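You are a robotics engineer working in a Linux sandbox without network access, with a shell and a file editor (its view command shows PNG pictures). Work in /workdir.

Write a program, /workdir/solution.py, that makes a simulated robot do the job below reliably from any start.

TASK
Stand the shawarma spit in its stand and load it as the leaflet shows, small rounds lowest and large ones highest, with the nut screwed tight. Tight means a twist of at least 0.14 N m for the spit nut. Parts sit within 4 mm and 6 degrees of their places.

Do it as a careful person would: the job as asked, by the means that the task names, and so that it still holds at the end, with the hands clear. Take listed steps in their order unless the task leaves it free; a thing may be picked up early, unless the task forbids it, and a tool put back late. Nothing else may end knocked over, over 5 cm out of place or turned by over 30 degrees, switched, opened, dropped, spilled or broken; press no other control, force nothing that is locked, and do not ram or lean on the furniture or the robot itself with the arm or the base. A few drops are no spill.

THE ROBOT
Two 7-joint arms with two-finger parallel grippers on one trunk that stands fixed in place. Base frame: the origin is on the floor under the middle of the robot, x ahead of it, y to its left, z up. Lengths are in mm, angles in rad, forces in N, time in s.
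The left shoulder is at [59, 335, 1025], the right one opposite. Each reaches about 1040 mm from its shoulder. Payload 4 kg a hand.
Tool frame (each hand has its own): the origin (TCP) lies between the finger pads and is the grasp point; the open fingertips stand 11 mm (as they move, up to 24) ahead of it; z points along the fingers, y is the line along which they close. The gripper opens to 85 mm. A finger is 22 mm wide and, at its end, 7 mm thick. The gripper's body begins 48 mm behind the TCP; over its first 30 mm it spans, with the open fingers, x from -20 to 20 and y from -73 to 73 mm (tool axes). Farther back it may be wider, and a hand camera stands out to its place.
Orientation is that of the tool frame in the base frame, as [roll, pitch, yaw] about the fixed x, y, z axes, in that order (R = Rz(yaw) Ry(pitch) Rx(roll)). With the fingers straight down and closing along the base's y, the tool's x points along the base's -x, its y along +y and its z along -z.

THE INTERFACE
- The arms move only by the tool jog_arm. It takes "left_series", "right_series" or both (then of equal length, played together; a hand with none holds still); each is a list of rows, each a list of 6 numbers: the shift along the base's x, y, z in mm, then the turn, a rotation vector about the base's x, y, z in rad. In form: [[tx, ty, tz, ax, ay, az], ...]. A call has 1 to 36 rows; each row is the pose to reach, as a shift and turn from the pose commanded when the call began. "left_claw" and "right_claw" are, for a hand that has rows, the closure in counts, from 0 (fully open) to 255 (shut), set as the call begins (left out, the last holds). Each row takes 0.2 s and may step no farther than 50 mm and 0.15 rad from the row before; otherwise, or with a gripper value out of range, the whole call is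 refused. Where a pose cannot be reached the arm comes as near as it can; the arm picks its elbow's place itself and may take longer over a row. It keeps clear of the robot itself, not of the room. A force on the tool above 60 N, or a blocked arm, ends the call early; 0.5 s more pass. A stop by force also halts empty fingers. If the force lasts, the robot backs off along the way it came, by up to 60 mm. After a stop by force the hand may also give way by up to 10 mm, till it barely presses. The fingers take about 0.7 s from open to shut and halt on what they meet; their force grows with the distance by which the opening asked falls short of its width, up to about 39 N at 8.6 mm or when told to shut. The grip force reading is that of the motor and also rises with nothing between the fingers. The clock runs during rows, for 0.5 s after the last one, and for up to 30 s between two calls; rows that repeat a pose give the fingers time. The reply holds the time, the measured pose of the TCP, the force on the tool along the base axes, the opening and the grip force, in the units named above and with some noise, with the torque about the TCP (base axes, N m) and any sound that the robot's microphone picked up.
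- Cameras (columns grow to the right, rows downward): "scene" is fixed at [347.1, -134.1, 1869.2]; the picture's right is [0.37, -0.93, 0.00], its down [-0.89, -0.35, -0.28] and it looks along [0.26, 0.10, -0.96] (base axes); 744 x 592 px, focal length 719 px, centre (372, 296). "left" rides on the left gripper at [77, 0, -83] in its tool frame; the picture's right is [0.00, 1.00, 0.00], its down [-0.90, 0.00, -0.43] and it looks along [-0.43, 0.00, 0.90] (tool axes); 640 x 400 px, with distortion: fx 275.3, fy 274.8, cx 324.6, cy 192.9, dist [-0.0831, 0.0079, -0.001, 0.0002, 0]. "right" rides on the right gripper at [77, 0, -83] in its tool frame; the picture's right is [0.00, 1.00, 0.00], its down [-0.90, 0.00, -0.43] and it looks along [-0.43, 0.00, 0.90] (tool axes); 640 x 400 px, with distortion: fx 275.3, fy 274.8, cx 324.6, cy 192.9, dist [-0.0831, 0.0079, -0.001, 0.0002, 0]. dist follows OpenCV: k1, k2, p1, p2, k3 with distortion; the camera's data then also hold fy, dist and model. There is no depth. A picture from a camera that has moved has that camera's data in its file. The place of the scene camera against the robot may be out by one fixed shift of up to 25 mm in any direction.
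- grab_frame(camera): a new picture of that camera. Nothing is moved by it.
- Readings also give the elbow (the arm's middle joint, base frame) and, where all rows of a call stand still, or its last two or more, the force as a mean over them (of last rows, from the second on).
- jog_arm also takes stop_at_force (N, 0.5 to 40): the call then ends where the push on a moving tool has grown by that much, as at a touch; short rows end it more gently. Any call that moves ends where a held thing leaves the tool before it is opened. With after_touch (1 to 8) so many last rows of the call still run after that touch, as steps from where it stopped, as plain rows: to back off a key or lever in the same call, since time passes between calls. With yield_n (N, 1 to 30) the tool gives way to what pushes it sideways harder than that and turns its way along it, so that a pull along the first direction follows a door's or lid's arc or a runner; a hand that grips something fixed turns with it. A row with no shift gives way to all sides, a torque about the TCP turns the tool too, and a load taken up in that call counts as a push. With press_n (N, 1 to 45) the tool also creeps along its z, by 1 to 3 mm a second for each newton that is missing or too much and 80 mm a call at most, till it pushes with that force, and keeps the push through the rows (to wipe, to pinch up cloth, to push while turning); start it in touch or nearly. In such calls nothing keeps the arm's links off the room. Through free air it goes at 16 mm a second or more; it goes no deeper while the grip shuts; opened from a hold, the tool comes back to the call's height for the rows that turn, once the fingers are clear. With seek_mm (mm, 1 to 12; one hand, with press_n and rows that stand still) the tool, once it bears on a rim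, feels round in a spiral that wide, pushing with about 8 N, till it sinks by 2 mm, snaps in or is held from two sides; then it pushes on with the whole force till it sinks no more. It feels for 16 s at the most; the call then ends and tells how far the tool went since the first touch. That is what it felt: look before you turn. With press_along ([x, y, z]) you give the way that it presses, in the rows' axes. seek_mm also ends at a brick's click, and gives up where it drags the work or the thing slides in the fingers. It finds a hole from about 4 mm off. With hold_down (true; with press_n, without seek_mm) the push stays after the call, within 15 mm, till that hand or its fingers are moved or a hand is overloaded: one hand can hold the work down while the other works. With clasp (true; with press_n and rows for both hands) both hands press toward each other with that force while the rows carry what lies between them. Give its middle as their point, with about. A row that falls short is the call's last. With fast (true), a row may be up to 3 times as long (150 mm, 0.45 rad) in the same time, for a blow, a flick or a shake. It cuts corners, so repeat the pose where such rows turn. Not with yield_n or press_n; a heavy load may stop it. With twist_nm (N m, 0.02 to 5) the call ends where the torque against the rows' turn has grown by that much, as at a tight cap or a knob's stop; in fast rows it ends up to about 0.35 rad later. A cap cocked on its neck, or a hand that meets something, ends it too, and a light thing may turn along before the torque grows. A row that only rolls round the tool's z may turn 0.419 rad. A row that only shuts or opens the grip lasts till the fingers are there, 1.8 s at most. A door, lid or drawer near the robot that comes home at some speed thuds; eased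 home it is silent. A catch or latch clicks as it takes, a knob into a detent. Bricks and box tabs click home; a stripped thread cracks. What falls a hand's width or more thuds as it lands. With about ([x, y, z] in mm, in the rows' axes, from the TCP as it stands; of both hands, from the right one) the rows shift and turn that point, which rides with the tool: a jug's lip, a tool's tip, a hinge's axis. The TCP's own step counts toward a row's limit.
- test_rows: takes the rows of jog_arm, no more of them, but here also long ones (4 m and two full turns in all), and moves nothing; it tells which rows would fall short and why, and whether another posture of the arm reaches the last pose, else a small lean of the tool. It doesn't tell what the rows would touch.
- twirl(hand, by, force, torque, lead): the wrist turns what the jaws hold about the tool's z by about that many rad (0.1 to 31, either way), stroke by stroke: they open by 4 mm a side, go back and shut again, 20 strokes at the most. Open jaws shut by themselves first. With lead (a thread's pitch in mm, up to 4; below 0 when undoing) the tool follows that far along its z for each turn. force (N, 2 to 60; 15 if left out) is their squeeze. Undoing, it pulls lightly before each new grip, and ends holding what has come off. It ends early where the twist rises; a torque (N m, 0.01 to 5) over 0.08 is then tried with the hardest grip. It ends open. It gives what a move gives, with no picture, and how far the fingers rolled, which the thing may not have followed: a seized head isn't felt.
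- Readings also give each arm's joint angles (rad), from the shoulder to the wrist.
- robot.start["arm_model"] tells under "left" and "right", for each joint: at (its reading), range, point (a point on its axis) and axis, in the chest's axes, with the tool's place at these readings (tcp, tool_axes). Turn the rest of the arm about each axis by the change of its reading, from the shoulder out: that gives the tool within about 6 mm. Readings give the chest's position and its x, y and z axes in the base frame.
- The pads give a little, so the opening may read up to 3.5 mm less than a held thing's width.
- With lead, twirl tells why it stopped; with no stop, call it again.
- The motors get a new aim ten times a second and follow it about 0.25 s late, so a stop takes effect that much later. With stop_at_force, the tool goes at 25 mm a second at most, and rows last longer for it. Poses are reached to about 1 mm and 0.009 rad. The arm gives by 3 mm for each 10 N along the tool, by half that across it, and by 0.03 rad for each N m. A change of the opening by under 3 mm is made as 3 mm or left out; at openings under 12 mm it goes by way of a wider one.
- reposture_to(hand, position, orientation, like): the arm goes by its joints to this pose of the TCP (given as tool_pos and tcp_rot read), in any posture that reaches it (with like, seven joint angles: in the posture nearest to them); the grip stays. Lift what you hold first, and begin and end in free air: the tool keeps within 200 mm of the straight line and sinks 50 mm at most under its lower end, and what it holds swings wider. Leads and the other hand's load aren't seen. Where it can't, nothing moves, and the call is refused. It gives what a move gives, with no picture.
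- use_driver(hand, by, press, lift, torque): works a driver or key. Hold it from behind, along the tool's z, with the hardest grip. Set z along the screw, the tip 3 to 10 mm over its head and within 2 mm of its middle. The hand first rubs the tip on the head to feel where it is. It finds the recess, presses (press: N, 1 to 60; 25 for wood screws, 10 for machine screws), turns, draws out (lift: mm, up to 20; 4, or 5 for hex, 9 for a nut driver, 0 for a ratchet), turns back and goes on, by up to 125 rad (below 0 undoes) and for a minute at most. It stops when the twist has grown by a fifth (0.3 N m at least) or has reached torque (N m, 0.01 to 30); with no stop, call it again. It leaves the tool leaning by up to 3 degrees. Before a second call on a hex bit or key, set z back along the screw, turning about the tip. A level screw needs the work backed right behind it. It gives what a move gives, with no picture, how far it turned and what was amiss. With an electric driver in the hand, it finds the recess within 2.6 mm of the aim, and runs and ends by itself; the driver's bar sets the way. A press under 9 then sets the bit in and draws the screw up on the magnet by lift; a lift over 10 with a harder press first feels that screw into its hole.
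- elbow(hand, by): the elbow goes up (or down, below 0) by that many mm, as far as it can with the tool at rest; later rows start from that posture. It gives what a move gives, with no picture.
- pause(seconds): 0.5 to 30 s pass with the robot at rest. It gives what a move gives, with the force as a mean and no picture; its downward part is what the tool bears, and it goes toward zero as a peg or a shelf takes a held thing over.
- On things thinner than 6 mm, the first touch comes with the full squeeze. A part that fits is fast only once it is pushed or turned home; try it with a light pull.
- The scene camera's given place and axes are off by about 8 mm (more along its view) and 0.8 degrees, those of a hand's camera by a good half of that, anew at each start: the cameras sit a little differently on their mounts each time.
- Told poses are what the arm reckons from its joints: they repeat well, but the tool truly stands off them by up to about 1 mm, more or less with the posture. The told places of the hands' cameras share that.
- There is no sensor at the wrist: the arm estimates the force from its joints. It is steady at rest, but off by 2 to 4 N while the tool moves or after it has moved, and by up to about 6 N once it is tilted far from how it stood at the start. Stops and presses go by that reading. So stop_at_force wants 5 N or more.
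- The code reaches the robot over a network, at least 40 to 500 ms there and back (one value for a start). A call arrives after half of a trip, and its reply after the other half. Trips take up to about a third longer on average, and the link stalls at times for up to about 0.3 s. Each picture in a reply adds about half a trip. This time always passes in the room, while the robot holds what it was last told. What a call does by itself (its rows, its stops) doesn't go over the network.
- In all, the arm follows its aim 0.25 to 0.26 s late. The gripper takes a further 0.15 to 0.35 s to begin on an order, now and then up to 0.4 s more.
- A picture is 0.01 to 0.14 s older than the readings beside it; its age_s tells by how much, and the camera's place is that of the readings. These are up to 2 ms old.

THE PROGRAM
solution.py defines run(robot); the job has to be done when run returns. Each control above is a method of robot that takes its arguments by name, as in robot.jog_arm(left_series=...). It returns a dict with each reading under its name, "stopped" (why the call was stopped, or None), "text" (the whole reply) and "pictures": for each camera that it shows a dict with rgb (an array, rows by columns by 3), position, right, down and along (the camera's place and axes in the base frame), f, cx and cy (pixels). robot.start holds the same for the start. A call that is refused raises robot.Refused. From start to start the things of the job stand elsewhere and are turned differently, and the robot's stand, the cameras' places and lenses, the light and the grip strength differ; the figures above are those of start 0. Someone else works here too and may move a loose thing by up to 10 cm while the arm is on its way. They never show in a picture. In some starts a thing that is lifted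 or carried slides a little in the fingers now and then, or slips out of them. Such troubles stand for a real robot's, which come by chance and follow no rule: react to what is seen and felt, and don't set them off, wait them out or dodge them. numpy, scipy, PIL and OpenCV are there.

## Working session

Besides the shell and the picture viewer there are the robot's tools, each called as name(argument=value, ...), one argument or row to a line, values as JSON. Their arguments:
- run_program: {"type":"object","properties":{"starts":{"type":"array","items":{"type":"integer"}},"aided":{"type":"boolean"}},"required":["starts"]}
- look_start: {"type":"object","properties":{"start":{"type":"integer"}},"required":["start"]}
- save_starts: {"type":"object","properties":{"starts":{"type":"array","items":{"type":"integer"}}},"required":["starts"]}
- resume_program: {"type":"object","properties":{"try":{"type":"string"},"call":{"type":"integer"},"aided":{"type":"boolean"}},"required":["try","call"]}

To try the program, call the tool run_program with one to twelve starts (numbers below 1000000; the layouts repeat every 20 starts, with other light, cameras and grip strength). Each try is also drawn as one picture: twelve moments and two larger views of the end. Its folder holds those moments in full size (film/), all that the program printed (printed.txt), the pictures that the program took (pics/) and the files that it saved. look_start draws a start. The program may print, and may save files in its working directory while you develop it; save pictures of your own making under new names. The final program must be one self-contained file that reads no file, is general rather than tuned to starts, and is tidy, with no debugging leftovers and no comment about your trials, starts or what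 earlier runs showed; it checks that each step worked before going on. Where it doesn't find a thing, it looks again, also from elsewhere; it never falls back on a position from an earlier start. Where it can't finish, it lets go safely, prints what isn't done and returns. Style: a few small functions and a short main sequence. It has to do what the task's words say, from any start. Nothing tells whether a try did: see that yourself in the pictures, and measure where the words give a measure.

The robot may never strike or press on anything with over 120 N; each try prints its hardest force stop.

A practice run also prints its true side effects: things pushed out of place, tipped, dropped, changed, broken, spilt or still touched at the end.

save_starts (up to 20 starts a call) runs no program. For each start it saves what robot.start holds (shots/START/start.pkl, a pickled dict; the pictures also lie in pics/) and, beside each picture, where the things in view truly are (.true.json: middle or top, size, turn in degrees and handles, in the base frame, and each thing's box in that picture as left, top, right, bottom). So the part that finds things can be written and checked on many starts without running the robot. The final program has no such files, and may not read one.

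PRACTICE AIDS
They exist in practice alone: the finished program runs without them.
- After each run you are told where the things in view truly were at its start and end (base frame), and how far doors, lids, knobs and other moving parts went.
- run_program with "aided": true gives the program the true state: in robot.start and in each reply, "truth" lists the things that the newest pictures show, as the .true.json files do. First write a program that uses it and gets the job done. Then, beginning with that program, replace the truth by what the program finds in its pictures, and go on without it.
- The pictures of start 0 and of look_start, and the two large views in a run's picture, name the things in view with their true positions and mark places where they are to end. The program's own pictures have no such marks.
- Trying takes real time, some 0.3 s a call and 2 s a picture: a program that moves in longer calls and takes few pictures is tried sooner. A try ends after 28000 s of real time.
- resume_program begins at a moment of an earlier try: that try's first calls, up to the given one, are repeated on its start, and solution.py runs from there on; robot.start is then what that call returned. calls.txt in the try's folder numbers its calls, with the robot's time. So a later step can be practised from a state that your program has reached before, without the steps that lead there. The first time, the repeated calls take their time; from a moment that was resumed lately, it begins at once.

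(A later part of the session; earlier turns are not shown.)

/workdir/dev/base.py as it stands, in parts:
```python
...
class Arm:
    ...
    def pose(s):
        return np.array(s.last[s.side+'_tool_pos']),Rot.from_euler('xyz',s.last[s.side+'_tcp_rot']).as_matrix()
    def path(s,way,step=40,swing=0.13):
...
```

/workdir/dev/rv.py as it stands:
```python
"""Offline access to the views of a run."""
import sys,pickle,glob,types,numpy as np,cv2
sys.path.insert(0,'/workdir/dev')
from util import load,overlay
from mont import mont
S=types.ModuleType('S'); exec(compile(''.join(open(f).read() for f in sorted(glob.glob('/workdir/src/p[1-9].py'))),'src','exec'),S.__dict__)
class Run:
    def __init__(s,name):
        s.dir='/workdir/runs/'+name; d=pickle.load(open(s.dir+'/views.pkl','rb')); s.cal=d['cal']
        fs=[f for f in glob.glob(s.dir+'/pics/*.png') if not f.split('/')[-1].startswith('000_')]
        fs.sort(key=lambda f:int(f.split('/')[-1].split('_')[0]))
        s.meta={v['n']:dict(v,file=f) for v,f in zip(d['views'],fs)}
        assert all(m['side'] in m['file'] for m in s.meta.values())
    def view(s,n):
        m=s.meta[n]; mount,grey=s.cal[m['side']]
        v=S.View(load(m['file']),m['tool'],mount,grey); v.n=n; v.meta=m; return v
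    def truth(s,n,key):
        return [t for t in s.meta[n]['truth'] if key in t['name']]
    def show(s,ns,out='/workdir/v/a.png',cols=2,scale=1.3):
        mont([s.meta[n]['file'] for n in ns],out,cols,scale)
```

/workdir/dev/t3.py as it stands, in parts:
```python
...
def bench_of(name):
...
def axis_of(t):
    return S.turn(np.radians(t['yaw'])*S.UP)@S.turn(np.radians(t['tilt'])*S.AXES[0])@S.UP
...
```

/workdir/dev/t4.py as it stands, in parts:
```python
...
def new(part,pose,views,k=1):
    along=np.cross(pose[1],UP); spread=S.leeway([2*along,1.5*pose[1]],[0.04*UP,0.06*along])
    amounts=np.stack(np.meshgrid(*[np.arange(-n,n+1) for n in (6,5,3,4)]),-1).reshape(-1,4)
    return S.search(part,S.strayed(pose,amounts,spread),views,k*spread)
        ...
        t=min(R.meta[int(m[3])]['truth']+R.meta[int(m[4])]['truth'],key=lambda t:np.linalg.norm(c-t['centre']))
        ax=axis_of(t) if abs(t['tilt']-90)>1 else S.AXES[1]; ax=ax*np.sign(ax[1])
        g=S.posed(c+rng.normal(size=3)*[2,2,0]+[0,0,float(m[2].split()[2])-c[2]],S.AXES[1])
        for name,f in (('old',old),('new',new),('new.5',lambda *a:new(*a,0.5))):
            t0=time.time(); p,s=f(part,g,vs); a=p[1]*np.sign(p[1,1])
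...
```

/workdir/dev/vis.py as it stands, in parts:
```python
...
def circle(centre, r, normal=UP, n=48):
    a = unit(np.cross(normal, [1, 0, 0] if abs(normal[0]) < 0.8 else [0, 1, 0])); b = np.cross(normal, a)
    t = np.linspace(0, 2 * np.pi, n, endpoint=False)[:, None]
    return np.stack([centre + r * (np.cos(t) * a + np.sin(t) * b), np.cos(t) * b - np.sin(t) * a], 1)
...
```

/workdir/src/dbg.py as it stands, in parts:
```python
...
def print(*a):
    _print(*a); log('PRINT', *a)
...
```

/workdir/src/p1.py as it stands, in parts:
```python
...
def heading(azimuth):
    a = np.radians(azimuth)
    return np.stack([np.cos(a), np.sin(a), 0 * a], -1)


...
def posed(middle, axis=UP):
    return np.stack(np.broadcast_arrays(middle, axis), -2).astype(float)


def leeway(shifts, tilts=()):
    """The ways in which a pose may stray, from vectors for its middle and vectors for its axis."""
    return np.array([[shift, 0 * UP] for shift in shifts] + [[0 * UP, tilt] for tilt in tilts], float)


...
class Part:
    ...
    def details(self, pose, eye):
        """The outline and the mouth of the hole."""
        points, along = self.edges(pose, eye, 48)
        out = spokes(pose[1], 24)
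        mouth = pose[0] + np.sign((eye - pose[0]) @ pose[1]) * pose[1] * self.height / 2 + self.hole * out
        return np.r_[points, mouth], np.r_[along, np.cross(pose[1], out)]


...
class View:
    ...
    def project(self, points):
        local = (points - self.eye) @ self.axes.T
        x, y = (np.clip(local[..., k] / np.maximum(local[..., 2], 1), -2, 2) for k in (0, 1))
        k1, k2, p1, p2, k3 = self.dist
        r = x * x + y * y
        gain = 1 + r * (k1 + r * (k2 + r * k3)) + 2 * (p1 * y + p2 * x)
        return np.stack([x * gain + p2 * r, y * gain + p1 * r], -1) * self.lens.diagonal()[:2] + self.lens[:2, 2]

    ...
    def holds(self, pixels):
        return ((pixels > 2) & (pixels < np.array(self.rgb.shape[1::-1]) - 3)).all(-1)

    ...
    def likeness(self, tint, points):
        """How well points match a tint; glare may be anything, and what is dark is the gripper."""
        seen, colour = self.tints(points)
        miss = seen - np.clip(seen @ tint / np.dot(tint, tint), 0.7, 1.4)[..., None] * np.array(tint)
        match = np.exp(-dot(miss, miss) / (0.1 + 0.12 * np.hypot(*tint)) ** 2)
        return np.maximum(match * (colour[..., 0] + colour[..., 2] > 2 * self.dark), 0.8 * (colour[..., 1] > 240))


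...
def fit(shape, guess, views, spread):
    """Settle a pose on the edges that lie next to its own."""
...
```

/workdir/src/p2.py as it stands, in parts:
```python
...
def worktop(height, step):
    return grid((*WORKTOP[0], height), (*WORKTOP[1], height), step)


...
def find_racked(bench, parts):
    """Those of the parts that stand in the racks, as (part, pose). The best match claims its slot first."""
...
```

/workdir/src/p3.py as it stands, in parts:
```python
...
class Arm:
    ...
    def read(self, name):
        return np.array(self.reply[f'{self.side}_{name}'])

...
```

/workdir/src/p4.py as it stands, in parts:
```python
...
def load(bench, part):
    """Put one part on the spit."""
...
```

run_program(
  starts=[3,1,0,23],
  aided=true,
)

```text
start 3: the program ran to its end; ended at 987 s after 536 calls; force stops 0; side effects: none; picture: runs/028_start3/film.png
truly, at the start (base frame, mm): shawarma spit middle [625.0, 170.0, 877.0], turned -90.0 degrees; foot plate middle [760.0, -194.0, 787.0], turned 90.0 degrees; small chicken round middle [760.0, 286.0, 789.0], turned 90.0 degrees; small chicken round middle [760.0, -286.0, 789.0], turned 90.0 degrees; fat round middle [760.0, 194.0, 794.0], turned 90.0 degrees; medium chicken round middle [760.0, 240.0, 799.0], turned 180.0 degrees; medium chicken round middle [760.0, -148.0, 799.0], turned 180.0 degrees; medium chicken round middle [760.0, -378.0, 799.0], turned 180.0 degrees; fat round middle [760.0, -332.0, 794.0], turned 90.0 degrees; large chicken round middle [760.0, 332.0, 809.0], turned 90.0 degrees; large chicken round middle [760.0, 148.0, 809.0], turned 90.0 degrees; large chicken round middle [760.0, -240.0, 809.0], turned 90.0 degrees; onion half middle [567.0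, -82.0, 750.0], turned -55.0 degrees; cored tomato middle [551.0, -217.0, 757.0], turned -99.0 degrees; top collar middle [569.0, -339.0, 746.0], turned -123.0 degrees; spit nut middle [579.0, 285.0, 747.0], turned -61.0 degrees
truly, at the end (base frame, mm):

start 1: the program ran to its end; ended at 979 s after 566 calls; force stops 0; side effects: none; picture: runs/028_start1/film.png
truly, at the start (base frame, mm): shawarma spit middle [625.0, 170.0, 877.0], turned -90.0 degrees; foot plate middle [760.0, -194.0, 787.0], turned 90.0 degrees; small chicken round middle [760.0, 286.0, 789.0], turned 90.0 degrees; small chicken round middle [760.0, -286.0, 789.0], turned 90.0 degrees; fat round middle [760.0, 194.0, 794.0], turned 90.0 degrees; medium chicken round middle [760.0, 240.0, 799.0], turned 180.0 degrees; medium chicken round middle [760.0, -148.0, 799.0], turned 180.0 degrees; medium chicken round middle [760.0, -378.0, 799.0], turned 180.0 degrees; fat round middle [760.0, -332.0, 794.0], turned 90.0 degrees; large chicken round middle [760.0, 332.0, 809.0], turned 90.0 degrees; large chicken round middle [760.0, 148.0, 809.0], turned 90.0 degrees; large chicken round middle [760.0, -240.0, 809.0], turned 90.0 degrees; onion half middle [647.0, -208.0, 750.0], turned -85.0 degrees; cored tomato middle [535.0, -126.0, 757.0], turned -118.0 degrees; top collar middle [565.0, -214.0, 746.0], turned -125.0 degrees; spit nut middle [548.0, 192.0, 747.0], turned -108.0 degrees
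truly, at the end (base frame, mm): shawarma spit middle [690.0, 0.0, 877.0], turned -90.0 degrees; foot plate middle [775.0, -195.0, 787.0], turned 180.0 degrees; small chicken round middle [764.0, 286.0, 789.0], turned 14.0 degrees; small chicken round middle [761.0, -287.0, 790.0], turned 180.0 degrees; fat round middle [758.0, 194.0, 795.0], turned 1.0 degrees; medium chicken round middle [761.0, 239.0, 799.0], turned -179.0 degrees; medium chicken round middle [757.0, -144.0, 799.0], turned -90.0 degrees; medium chicken round middle [768.0, -457.0, 747.0], turned 109.0 degrees; fat round middle [775.0, -333.0, 794.0], turned 180.0 degrees; large chicken round middle [763.0, 337.0, 809.0], turned -90.0 degrees; large chicken round middle [760.0, 147.0, 809.0], turned 91.0 degrees; large chicken round middle [769.0, -240.0, 809.0], turned 1.0 degrees; onion half middle [647.0, -208.0, 750.0], turned -85.0 degrees; cored tomato middle [535.0, -126.0, 757.0], turned -118.0 degrees; top collar middle [565.0, -214.0, 746.0], turned -125.0 degrees; spit nut middle [548.0, 192.0, 747.0], turned -108.0 degrees

start 0: the program ran to its end; ended at 920 s after 457 calls; force stops 0; side effects: none; picture: runs/028_start0/film.png
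truly, at the start (base frame, mm): shawarma spit middle [625.0, 170.0, 877.0], turned -90.0 degrees; foot plate middle [760.0, -194.0, 787.0], turned 90.0 degrees; small chicken round middle [760.0, 286.0, 789.0], turned 90.0 degrees; small chicken round middle [760.0, -286.0, 789.0], turned 90.0 degrees; fat round middle [760.0, 194.0, 794.0], turned 90.0 degrees; medium chicken round middle [760.0, 240.0, 799.0], turned 180.0 degrees; medium chicken round middle [760.0, -148.0, 799.0], turned 180.0 degrees; medium chicken round middle [760.0, -378.0, 799.0], turned 180.0 degrees; fat round middle [760.0, -332.0, 794.0], turned 90.0 degrees; large chicken round middle [760.0, 332.0, 809.0], turned 90.0 degrees; large chicken round middle [760.0, 148.0, 809.0], turned 90.0 degrees; large chicken round middle [760.0, -240.0, 809.0], turned 90.0 degrees; onion half middle [574.0, -99.0, 750.0], turned -108.0 degrees; cored tomato middle [618.0, -237.0, 757.0], turned -105.0 degrees; top collar middle [501.0, -261.0, 746.0], turned -92.0 degrees; spit nut middle [649.0, 280.0, 747.0], turned -127.0 degrees
truly, at the end (base frame, mm): shawarma spit middle [690.0, 0.0, 877.0], turned -89.0 degrees; foot plate middle [772.0, -194.0, 788.0], turned -179.0 degrees; small chicken round middle [760.0, 287.0, 789.0], turned -90.0 degrees; small chicken round middle [757.0, -287.0, 790.0], turned 0.0 degrees; fat round middle [744.0, 194.0, 795.0], turned 1.0 degrees; medium chicken round middle [755.0, 239.0, 800.0], turned 0.0 degrees; medium chicken round middle [777.0, -148.0, 799.0], turned -179.0 degrees; medium chicken round middle [749.0, -379.0, 800.0], turned 180.0 degrees; fat round middle [741.0, -333.0, 794.0], turned 180.0 degrees; large chicken round middle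 [760.0, 333.0, 810.0], turned -180.0 degrees; large chicken round middle [748.0, 90.0, 772.0], turned 88.0 degrees; large chicken round middle [771.0, -245.0, 809.0], turned 90.0 degrees; onion half middle [574.0, -99.0, 750.0], turned -108.0 degrees; cored tomato middle [618.0, -237.0, 757.0], turned -105.0 degrees; top collar middle [501.0, -261.0, 746.0], turned -92.0 degrees; spit nut middle [649.0, 280.0, 747.0], turned -127.0 degrees

start 23: the program ran to its end; ended at 689 s after 356 calls; force stops 0; side effects: none; picture: runs/028_start23/film.png
truly, at the start (base frame, mm): shawarma spit middle [625.0, 170.0, 877.0], turned -90.0 degrees; foot plate middle [760.0, -194.0, 787.0], turned 90.0 degrees; small chicken round middle [760.0, 286.0, 789.0], turned 90.0 degrees; small chicken round middle [760.0, -286.0, 789.0], turned 90.0 degrees; fat round middle [760.0, 194.0, 794.0], turned 90.0 degrees; medium chicken round middle [760.0, 240.0, 799.0], turned 180.0 degrees; medium chicken round middle [760.0, -148.0, 799.0], turned 180.0 degrees; medium chicken round middle [760.0, -378.0, 799.0], turned 180.0 degrees; fat round middle [760.0, -332.0, 794.0], turned 90.0 degrees; large chicken round middle [760.0, 332.0, 809.0], turned 90.0 degrees; large chicken round middle [760.0, 148.0, 809.0], turned 90.0 degrees; large chicken round middle [760.0, -240.0, 809.0], turned 90.0 degrees; onion half middle [567.0, -82.0, 750.0], turned -55.0 degrees; cored tomato middle [551.0, -217.0, 757.0], turned -99.0 degrees; top collar middle [569.0, -339.0, 746.0], turned -123.0 degrees; spit nut middle [579.0, 285.0, 747.0], turned -61.0 degrees
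truly, at the end (base frame, mm): shawarma spit middle [690.0, 0.0, 877.0], turned -90.0 degrees; foot plate middle [760.0, -193.0, 787.0], turned 90.0 degrees; small chicken round middle [761.0, 285.0, 789.0], turned 90.0 degrees; small chicken round middle [763.0, -286.0, 789.0], turned 168.0 degrees; fat round middle [757.0, 195.0, 794.0], turned -90.0 degrees; medium chicken round middle [759.0, 240.0, 799.0], turned 180.0 degrees; medium chicken round middle [760.0, -149.0, 799.0], turned 179.0 degrees; medium chicken round middle [758.0, -382.0, 799.0], turned 90.0 degrees; fat round middle [801.0, -336.0, 789.0], turned 137.0 degrees; large chicken round middle [761.0, 337.0, 809.0], turned -90.0 degrees; large chicken round middle [760.0, 147.0, 809.0], turned -90.0 degrees; large chicken round middle [762.0, -240.0, 809.0], turned 90.0 degrees; onion half middle [567.0, -82.0, 750.0], turned -55.0 degrees; cored tomato middle [551.0, -217.0, 757.0], turned -99.0 degrees; top collar middle [569.0, -339.0, 746.0], turned -123.0 degrees; spit nut middle [579.0, 285.0, 747.0], turned -61.0 degrees
```

```bash
cd /workdir; for d in runs/028*; do echo $d; grep -h "DROP\|PRINT\|LIFT\|Error" $d/log.txt | uniq -c | sed 's/\.0//g' | cut -c1-250; done
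```

```text
runs/028_start0
     17 LIFT ok
      1 DROP the large round is not to be seen [760. 150. 806.] 34 [('large', [748, 90, 772], 174, 88)]
      1 DROP the medium round slipped out of the fingers [ 743. -380.  796.] 48 [('mediu', [744, -378, 800], 90, -179), ('large', [748, 90, 772], 174, 88)]
      5 LIFT ok
      1 DROP the medium round slipped out of the fingers [ 740. -149.  796.] 50 [('mediu', [777, -148, 799], 90, -179), ('large', [748, 90, 772], 174, 88), ('large', [771, -245, 809], 95, 90)]
runs/028_start1
     10 LIFT ok
      1 DROP the left hand did not get where it was to go [760. 331. 808.] 29 [('small', [766, 305, 801], 59, -95), ('large', [769, 337, 809], 84, -90)]
     14 LIFT ok
      1 DROP the right hand did not get where it was to go [ 754. -193.  787.] -25 [('foot ', [774, -193, 787], 90, -180), ('mediu', [758, -145, 799], 86, -90), ('large', [763, 337, 809], 85, -90), ('large', [746, -245, 809], 95, 14)]
     11 LIFT ok
runs/028_start23
     12 LIFT ok
      1 DROP the fat round slipped out of the fingers [ 757. -331.  795.] 50 [('mediu', [758, -382, 799], 95, 90), ('fat r', [782, -331, 792], 129, 137), ('large', [761, 337, 809], 84, -90)]
      1 LIFT ok
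      1 DROP the right hand did not get where it was to go [ 782. -344.  795.] -2 [('mediu', [758, -381, 799], 95, 90), ('fat r', [785, -330, 792], 127, 143), ('large', [761, 337, 809], 84, -90)]
      1 LIFT ok
      1 DROP the fat round slipped out of the fingers [ 782. -343.  795.] 51 [('mediu', [758, -382, 799], 96, 90), ('fat r', [801, -336, 789], 141, 137), ('large', [761, 337, 809], 84, -90)]
runs/028_start3
      6 LIFT ok
      1 DROP the large round slipped out of the fingers [760. 148. 809.] 219 [('large', [840, 97, 788], 145, 146)]
     16 LIFT ok
      1 DROP the fat round slipped out of the fingers [759. 194. 794.] 47 [('fat r', [760, 194, 794], 90, 90), ('large', [840, 97, 788], 145, 146)]
     10 LIFT ok
```

```bash
cd /workdir && cat > dev/moves.py <<'E'
import sys,pickle,glob,numpy as np
for d in sorted(sum([glob.glob('/workdir/runs/'+p) for p in sys.argv[1:]],[])):
    V=pickle.load(open(d+'/views.pkl','rb'))['views']; known=[]; print(d)
    for v in V:
        for t in v['truth']:
            if not ('round' in t['name'] or 'plate' in t['name']) or t['centre'][2]>860 or np.hypot(t['centre'][0]-690,t['centre'][1])<20: continue
            c=np.array(t['centre']); k=[e for e in known if e['name']==t['name']]
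            e=min(k,key=lambda e:np.linalg.norm(e['c']-c)) if k else None
            if e is None or (v['n']<40 and np.linalg.norm(e['c']-c)>30): known.append(dict(name=t['name'],c=c,tilt=t['tilt'],n=v['n'])); continue
            if np.linalg.norm(e['c']-c)>4 or abs(e['tilt']-t['tilt'])>3: print('  ',e['n'],'->',v['n'],t['name'][:6],e['c'].astype(int),e['tilt'],'->',c.astype(int),t['tilt'],t['yaw']); e.update(c=c,tilt=t['tilt'])
            e['n']=v['n']
E
python3 dev/moves.py '021*' 028_start0 028_start1 | head -70
```

```text
/workdir/runs/021_start0
/workdir/runs/021_start1
/workdir/runs/021_start10
/workdir/runs/021_start4
/workdir/runs/021_start5
/workdir/runs/021_start6
   61 -> 68 large  [ 760 -240  809] 90 -> [ 771 -241  809] 90 -135.0
/workdir/runs/021_start7
/workdir/runs/021_start8
/workdir/runs/028_start0
   64 -> 75 medium [ 760 -378  799] 90 -> [ 755 -379  800] 90 180.0
   124 -> 137 medium [ 760 -148  799] 90 -> [ 741 -149  800] 90 0.0
   138 -> 149 large  [760 148 809] 90 -> [748  90 772] 174 88.0
   150 -> 161 fat ro [760 194 794] 90 -> [744 194 795] 90 1.0
   162 -> 173 medium [760 240 799] 90 -> [755 239 800] 90 0.0
   199 -> 210 medium [ 755 -379  800] 90 -> [ 744 -379  800] 90 0.0
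   211 -> 222 fat ro [ 760 -332  794] 90 -> [ 742 -333  794] 90 -180.0
   247 -> 258 foot p [ 760 -194  787] 90 -> [ 768 -195  788] 90 -179.0
   355 -> 366 medium [ 744 -379  800] 90 -> [ 749 -379  800] 90 180.0
   403 -> 414 foot p [ 768 -195  788] 90 -> [ 772 -194  788] 90 -179.0
   403 -> 414 medium [ 741 -149  800] 90 -> [ 775 -149  799] 90 180.0
   403 -> 414 large  [ 760 -240  809] 90 -> [ 771 -245  809] 95 90.0
/workdir/runs/028_start1
   74 -> 85 fat ro [ 760 -332  794] 90 -> [ 774 -333  794] 90 180.0
   86 -> 97 large  [ 760 -240  809] 90 -> [ 765 -241  809] 90 -91.0
   110 -> 121 foot p [ 760 -194  787] 90 -> [ 754 -193  788] 90 0.0
   122 -> 135 medium [ 760 -148  799] 90 -> [ 751 -149  800] 90 0.0
   172 -> 183 small  [760 286 789] 90 -> [752 305 801] 58 -90.0
   172 -> 183 large  [760 332 809] 90 -> [769 337 809] 84 -90.0
   184 -> 189 small  [752 305 801] 58 -> [766 305 801] 59 -95.0
   260 -> 271 large  [ 765 -241  809] 90 -> [ 760 -240  809] 90 129.0
   272 -> 283 foot p [ 754 -193  788] 90 -> [ 774 -193  787] 90 -180.0
   333 -> 345 small  [766 305 801] 59 -> [766 286 789] 90 -90.0
   333 -> 345 large  [769 337 809] 84 -> [763 337 809] 85 -90.0
   358 -> 369 fat ro [ 774 -333  794] 90 -> [ 765 -332  795] 90 -180.0
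   370 -> 381 large  [ 760 -240  809] 90 -> [ 768 -241  810] 90 90.0
   382 -> 393 large  [ 768 -241  810] 90 -> [ 746 -241  810] 90 0.0
   394 -> 400 medium [ 751 -149  800] 90 -> [ 758 -145  799] 86 -90.0
   394 -> 400 large  [ 746 -241  810] 90 -> [ 746 -245  809] 95 14.0
   435 -> 446 medium [ 760 -378  799] 90 -> [ 768 -457  747] 180 109.0
   447 -> 458 fat ro [ 765 -332  795] 90 -> [ 775 -333  794] 90 180.0
   459 -> 470 large  [ 746 -245  809] 95 -> [ 768 -239  809] 90 0.0
```

```bash
cd /workdir && awk '$1>=136 && $1<=149 || /see find_again/ && /\[13[78],|\[14[89],/' runs/028_start0/log.txt | cut -c1-230 | sed 's/ q \[[^]]*\]//'; echo; awk '$1>=171 && $1<=189' runs/028_start1/log.txt | cut -c1-230| sed 's/ q \[[^]]*\]//'; echo;  awk '$1>=58 && $1<=68' runs/021_start6/log.txt | cut -c1-230| sed 's/ q \[[^]]*\]//'; grep -m1 find_again runs/021_start6/log.txt; for d in runs/028*; do grep put_back $d/log.txt | grep -c "STOP"; done
```

```text
 136  283.3 jog take:729               l [658.  149.5 851.5] F [ 1. -1.  0.] w 31.6 0.2 
     see find_again:427     large round [763.2 151.9 806.1] [-0.03  1.    0.05] score 0.67 [137, 138] 0.2s true [760.0, 148.0, 809.0] tilt 90 err [ 3.2  3.9 -2.9]
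 139  287.5 jog take:735               l [707.3 149.4 831.5] F [ 0. -0.  0.] w 31.6 0.0 
 140  289.7 jog take:736               l [706.8 146.6 831.8] F [ 3. -3.  0.] w 13.3 17.5 
 141  291.5 jog _run0:974              l [707.  149.5 881.7] F [ 3. -1. -4.] w 13.3 18.5 
 142  293.4 jog _run0:975              l [ 706.9  149.1 1051.2] F [ 3. -0. -1.] w 13.3 18.2 
 143  296.1 jog put_back:554           l [707.6 149.6 881.3] F [ 1. -1. -0.] w 13.3 18.0 
 144  299.0 jog put_back:555           l [707.6 148.  856.8] F [ 1. -0. -0.] w 13.3 18.6 STOP stopped in row 10 (left hand): the force on the tool changed by as much as was asked; the command
 145  300.4 jog put_back:557           l [706.6 147.7 855.6] F [0. 0. 0.] w 25.2 1.2 
 146  301.9 jog put_back:557           l [664.9 146.5 874.4] F [2. 0. 1.] w 25.2 0.1 
 147  303.3 jog _run0:977              l [665.3 146.9 964.2] F [ 2. -0. -1.] w 25.2 0.0 
 148  305.2 jog take:729               l [666.8 195.7 832.2] F [ 1. -1.  1.] w 25.2 0.2 
     see find_again:427     fat round [758.3 198.1 791.1] [-0.05  1.    0.02] score 0.62 [149, 150] 0.2s true [760.0, 194.0, 794.0] tilt 90 err [-1.7  4.1 -2.9]

 173  312.3 jog take:735               l [724.4 285.6 807.3] F [ 1.  2. -1.] w 21.1 0.1 
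 174  313.5 jog take:736               l [724.  289.6 807.3] F [ 4.  4. -1.] w 13.6 14.0 
 175  315.0 jog _run0:974              l [723.7 286.4 857.1] F [ 0.  1. -1.] w 13.2 12.6 
 176  316.8 jog _run0:975              l [ 723.7  286.1 1046.9] F [-0.  2. -2.] w 13.2 12.9 
 177  319.4 jog put_back:554           l [723.9 286.2 856. ] F [-0.  1. -2.] w 13.2 12.8 
 178  322.0 jog put_back:555           l [723.8 288.1 831. ] F [-2.  1. -2.] w 13.2 12.5 STOP stopped in row 10 (left hand): the force on the tool changed by as much as was asked; the command
 179  323.1 jog put_back:557           l [724.3 288.  832. ] F [1. 2. 0.] w 25.2 0.7 
 180  324.6 jog put_back:557           l [682.9 292.1 850. ] F [ 1. -1. -0.] w 25.2 0.0 
 181  325.8 jog _run0:977              l [682.6 291.6 939.9] F [ 2.  1. -1.] w 25.2 0.0 
 182  327.4 jog take:729               l [658.2 332.4 854.2] F [ 1.  1. -1.] w 31.2 0.0 
 185  331.2 jog take:735               l [710.3 339.  836.2] F [-1.  2. -2.] w 31.2 0.1 STOP stopped in row 9 (left hand): the force on the tool changed by as much as was asked; the commanded
 186  334.1 jog home:571               l [ 579.7  269.3 1079.7] F [ 2.  1. -3.] w 31.2 0.1 
 187  338.7 rep reposture:564          l [ 559.6  270.2 1110.4] F [-0. -0. -2.] w 31.2 0.1 
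 188  340.0 jog survey:583             l [ 560.6  269.4 1110.1] F [ 3. -0. -1.] w 85.3 0.1 

  58  136.3 jog watch:645              l [ 613.5   76.  1134.2] F [ 1.  2. -2.] w 85.3 0.1 
  59  139.6 jog take:726               r [ 673.4 -203.8  827.9] F [1. 0. 1.] w 20.0 0.0 
  62  143.4 jog take:732               r [ 722.  -199.2  805.3] F [3. 1. 3.] w 20.0 0.0 
  63  144.8 jog take:733               r [ 721.9 -196.7  806. ] F [3. 3. 2.] w 6.4 29.6 
  64  147.3 jog bring:741              r [ 721.6 -198.6  854.4] F [ 2. -0.  2.] w 6.0 29.7 
  65  149.2 jog bring:748              r [ 722.3 -198.4 1042.7] F [3. 1. 0.] w 6.0 29.4 
  66  153.0 jog bring:748              r [ 638.9 -183.6 1029.2] F [3. 1. 2.] w 6.0 29.2 
  67  154.7 jog bring:748              r [ 599.4  -47.8 1023.5] F [3. 0. 1.] w 6.0 29.7 
     see find_again:426     foot plate [ 764.4 -197.   787.3] [-0.06  1.   -0.01] score 0.32 [60, 61] 0.1s true [760.0, -194.0, 787.0] tilt 90 err [ 4.4 -3.   0.3]
3
5
1
2
```

```bash
cd /workdir && cat > dev/t5.py <<'E'
import sys,re,time; sys.path.insert(0,'dev')
from t3 import *
out=[]
for d in sorted(glob.glob('runs/02[178]*')):
    b=bench_of(d.split('/')[-1]); b.views=b.first
    floor = S.worktop(b.table + 6, 4); rows = floor.reshape(-1, len(np.unique(floor[:, 1])), 3)
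    like=np.mean([view.likeness(S.TEAL, rows) * view.holds(view.project(rows)) for view in b.views], 0); teal=like>0.1
    count, labels = cv2.connectedComponents(cv2.dilate(teal.astype(np.uint8), np.ones((7, 7))))
    F=S.find_racked(b,S.ROUNDS)
    for label in range(1,count):
        m=teal&(labels==label); spots=rows[m]
        if len(spots)>200:
            a,bb,c,_=cv2.boxPoints(cv2.minAreaRect(spots[:,:2].astype(np.float32))); l=max((a-bb,c-bb),key=np.linalg.norm)
            e=np.linalg.eigh(np.cov(spots[:,:2].T))[1][:,1]
            P=np.array([p[0,:2] for _,p in F if p[0,1]*spots[0,1]>0]); g=np.linalg.eigh(np.cov(P.T))[1][:,1]
            out.append([np.degrees(np.arctan(v[0]/v[1])) for v in (l,e,g)]+[*spots.min(0)[:2],*spots.max(0)[:2]])
out=np.array(out); print(out[:,:3].T); print(out[:,:3].mean(0),out[:,:3].std(0)); print(out[:6,3:])
cv2.imwrite('v/a.png',cv2.resize(like*255/like.max(),None,fx=4,fy=4))
E
python3 dev/t5.py
```

```text
[[  0.    0.    0.    0.    0.    0.    0.    0.    0.    0.   -3.3   0.    0.    0.    0.    0.    0.    0.    0.    0.    0.    0.    0.    0.    0.    0.    0.    0.   -1.2   0.    0.    0.
    0.    0.   -1.2   0.  -90.    0.    0.    0.    0. ]
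 [  9.8  -6.6   9.7  -4.4   4.9  -1.3   9.4  -7.4  -6.6   6.7   4.   -2.5   9.3  -3.4   8.6  -4.   11.1  -3.1   9.1  -5.7  11.2  -4.4   8.7  -5.1   8.6  -4.2   9.2  -4.1   6.7  -4.7   6.5  -1.9
   12.4  -7.2   9.4  -3.6  49.2   9.9  -7.6   6.8  -3.5]
 [  0.3   0.3   0.1  -0.    0.4   0.1  -0.1   0.   -0.2  -0.5  -0.4   0.1   0.2   0.   -0.3   0.   -0.    0.   -0.2  -0.    0.1   0.1   0.1   0.1   0.    0.8   0.1   0.   -0.2  -0.    0.2   0.3
    0.4   0.2  -0.1   0.    0.8   0.6   0.8   0.2   0.1]]
[-2.3  3.2  0.1] [13.9  9.9  0.3]
[[ 700. -408.  820. -120.]
 [ 700.  124.  820.  364.]
 [ 700. -404.  820. -120.]
 [ 700.  120.  820.  360.]
 [ 700. -404.  820. -120.]
 [ 700.  120.  820.  364.]]/workdir/dev/t5.py:16: RuntimeWarning: divide by zero encountered in scalar divide
  out.append([np.degrees(np.arctan(v[0]/v[1])) for v in (l,e,g)]+[*spots.min(0)[:2],*spots.max(0)[:2]])
[ WARN:0@69.097] global loadsave.cpp:1063 imwrite_ Unsupported depth image for selected encoder is fallbacked to CV_8U.
```

```bash
cd /workdir && python3 - <<'E'
s=open('dev/t4.py').read()
s=s.replace("E={}","""def sq(part,pose,views):
    p,s=new(part,pose,views)
    return S.fit(part,S.posed(p[0],pose[1]),views,S.leeway(2*S.FLAT)),s
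def sq3(part,pose,views): return sq(part,S.posed(pose[0],S.heading(93.3)),views)
E={}""").replace("(('old',old),('new',new),('new.5',lambda *a:new(*a,0.5)))","(('new',new),('sq',sq),('sq3',sq3))")
s=s.replace("        ax=axis_of(t)","        if abs(t['tilt']-90)>1 or t['yaw']%90>2 and t['yaw']%90<88 and 0: continue\n        ax=axis_of(t)")
open('dev/t4.py','w').write(s)
E
python3 dev/t4.py '02[17]*'
```

```text
('new', False) 112 mean [-1.2 -0.1 -0.8  0.1 -0.3 64.3  2. ] std [1.6 0.8 0.8 1.7 1.7 6.4 0.1] max [4.7 2.7 2.2 3.6 4.6] 48.0
('new', True) 8 mean [-1.  -0.4 -0.2 -0.4 -0.1 43.3  1.9] std [1.6 0.6 0.8 1.  1.3 3.  0.1] max [3.4 1.2 1.3 2.  2. ] 38.0
('sq', False) 112 mean [-1.  -0.3 -0.8  0.   0.  64.3  2.3] std [1.8 1.7 0.8 0.  0.  6.4 0.1] max [5.6 3.9 2.2 0.  0. ] 48.0
('sq', True) 8 mean [-1.   0.1 -0.2  0.   0.  43.3  2.2] std [1.4 0.6 0.8 0.  0.  3.  0.1] max [3.  0.8 1.3 0.  0. ] 38.0
('sq3', False) 112 mean [-1.  -1.7 -0.8 -3.3  0.  64.3  2.3] std [1.8 1.7 0.8 0.  0.  6.4 0.1] max [6.5 5.7 2.2 3.3 0. ] 48.0
('sq3', True) 8 mean [-0.8 -1.  -0.2 -3.3  0.  43.2  2.2] std [1.3 0.9 0.8 0.  0.  2.9 0.1] max [2.9 2.6 1.3 3.3 0. ] 38.0
```

```bash
cd /workdir && cat > dev/fallen_data.py <<'E'
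import sys,re,time; sys.path.insert(0,'dev')
from t3 import *
def cases(pats):
    out=[]
    for d in sorted(sum([glob.glob('runs/'+p) for p in pats],[])):
        b=bench_of(d.split('/')[-1]); R=b.R
        ns=[n for n,m in R.meta.items() if m.get('where','').startswith('survey')]; seen=set()
        for k in range(14,len(ns)-13,14):
            g=ns[k:k+14]; T={}
            for n in g:
                for t in R.meta[n]['truth']: T[(t['name'],tuple(np.round(np.array(t['centre'])/8)))]=t
            for t in T.values():
                c=t['centre']
                if ('round' in t['name'] or 'plate' in t['name']) and abs(t['tilt']-90)>10 and np.hypot(c[0]-690,c[1])>20 and c[2]>700 and tuple(c) not in seen:
                    seen.add(tuple(c)); out.append(dict(run=d.split('/')[-1],ns=[n for p in zip(g[:7],g[7:]) for n in p],t=t,all=list(T.values()),table=b.table,racks=b.racks,socket=b.socket,holder=b.holder))
    return out
if __name__=='__main__':
    C=cases(sys.argv[2:]); pickle.dump(C,open(sys.argv[1],'wb'))
    ims=[]
    for c in C:
        print(c['run'],c['ns'][0],c['t']['name'],c['t']['centre'],c['t']['tilt'],c['t']['yaw'])
        R=Run(c['run']); v=R.view(c['ns'][0 if c['t']['centre'][1]>0 else 1]); im=v.rgb.copy()
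        for sg in (1,):
            part=[p for p in S.ROUNDS if p.name.split()[0] in c['t']['name']][0]
            for p in v.project(part.details(S.posed(c['t']['centre'],axis_of(c['t'])),v.eye)[0]): cv2.circle(im,tuple(p.astype(int)),1,(0,255,0),-1)
        ims.append(im[20:320,70:570])
    while len(ims)%3: ims.append(0*ims[0])
    cv2.imwrite('v/a.png',np.vstack([np.hstack(ims[i:i+3]) for i in range(0,len(ims),3)])[...,::-1])
E
python3 dev/fallen_data.py dev/fallen1.pkl 027_start13 027_start15 '028*'
```

```text
027_start13 111 large chicken round [749.0, 73.0, 766.0] 167 70.0
027_start15 110 medium chicken round [856.0, -532.0, 747.0] 180 -163.0
028_start0 276 large chicken round [748.0, 90.0, 772.0] 174 88.0
028_start1 189 small chicken round [766.0, 305.0, 801.0] 59 -95.0
028_start23 215 fat round [782.0, -331.0, 792.0] 129 137.0
028_start23 268 fat round [785.0, -330.0, 792.0] 127 143.0
028_start23 324 fat round [801.0, -336.0, 789.0] 141 137.0
028_start3 143 large chicken round [840.0, 97.0, 788.0] 145 146.0
```

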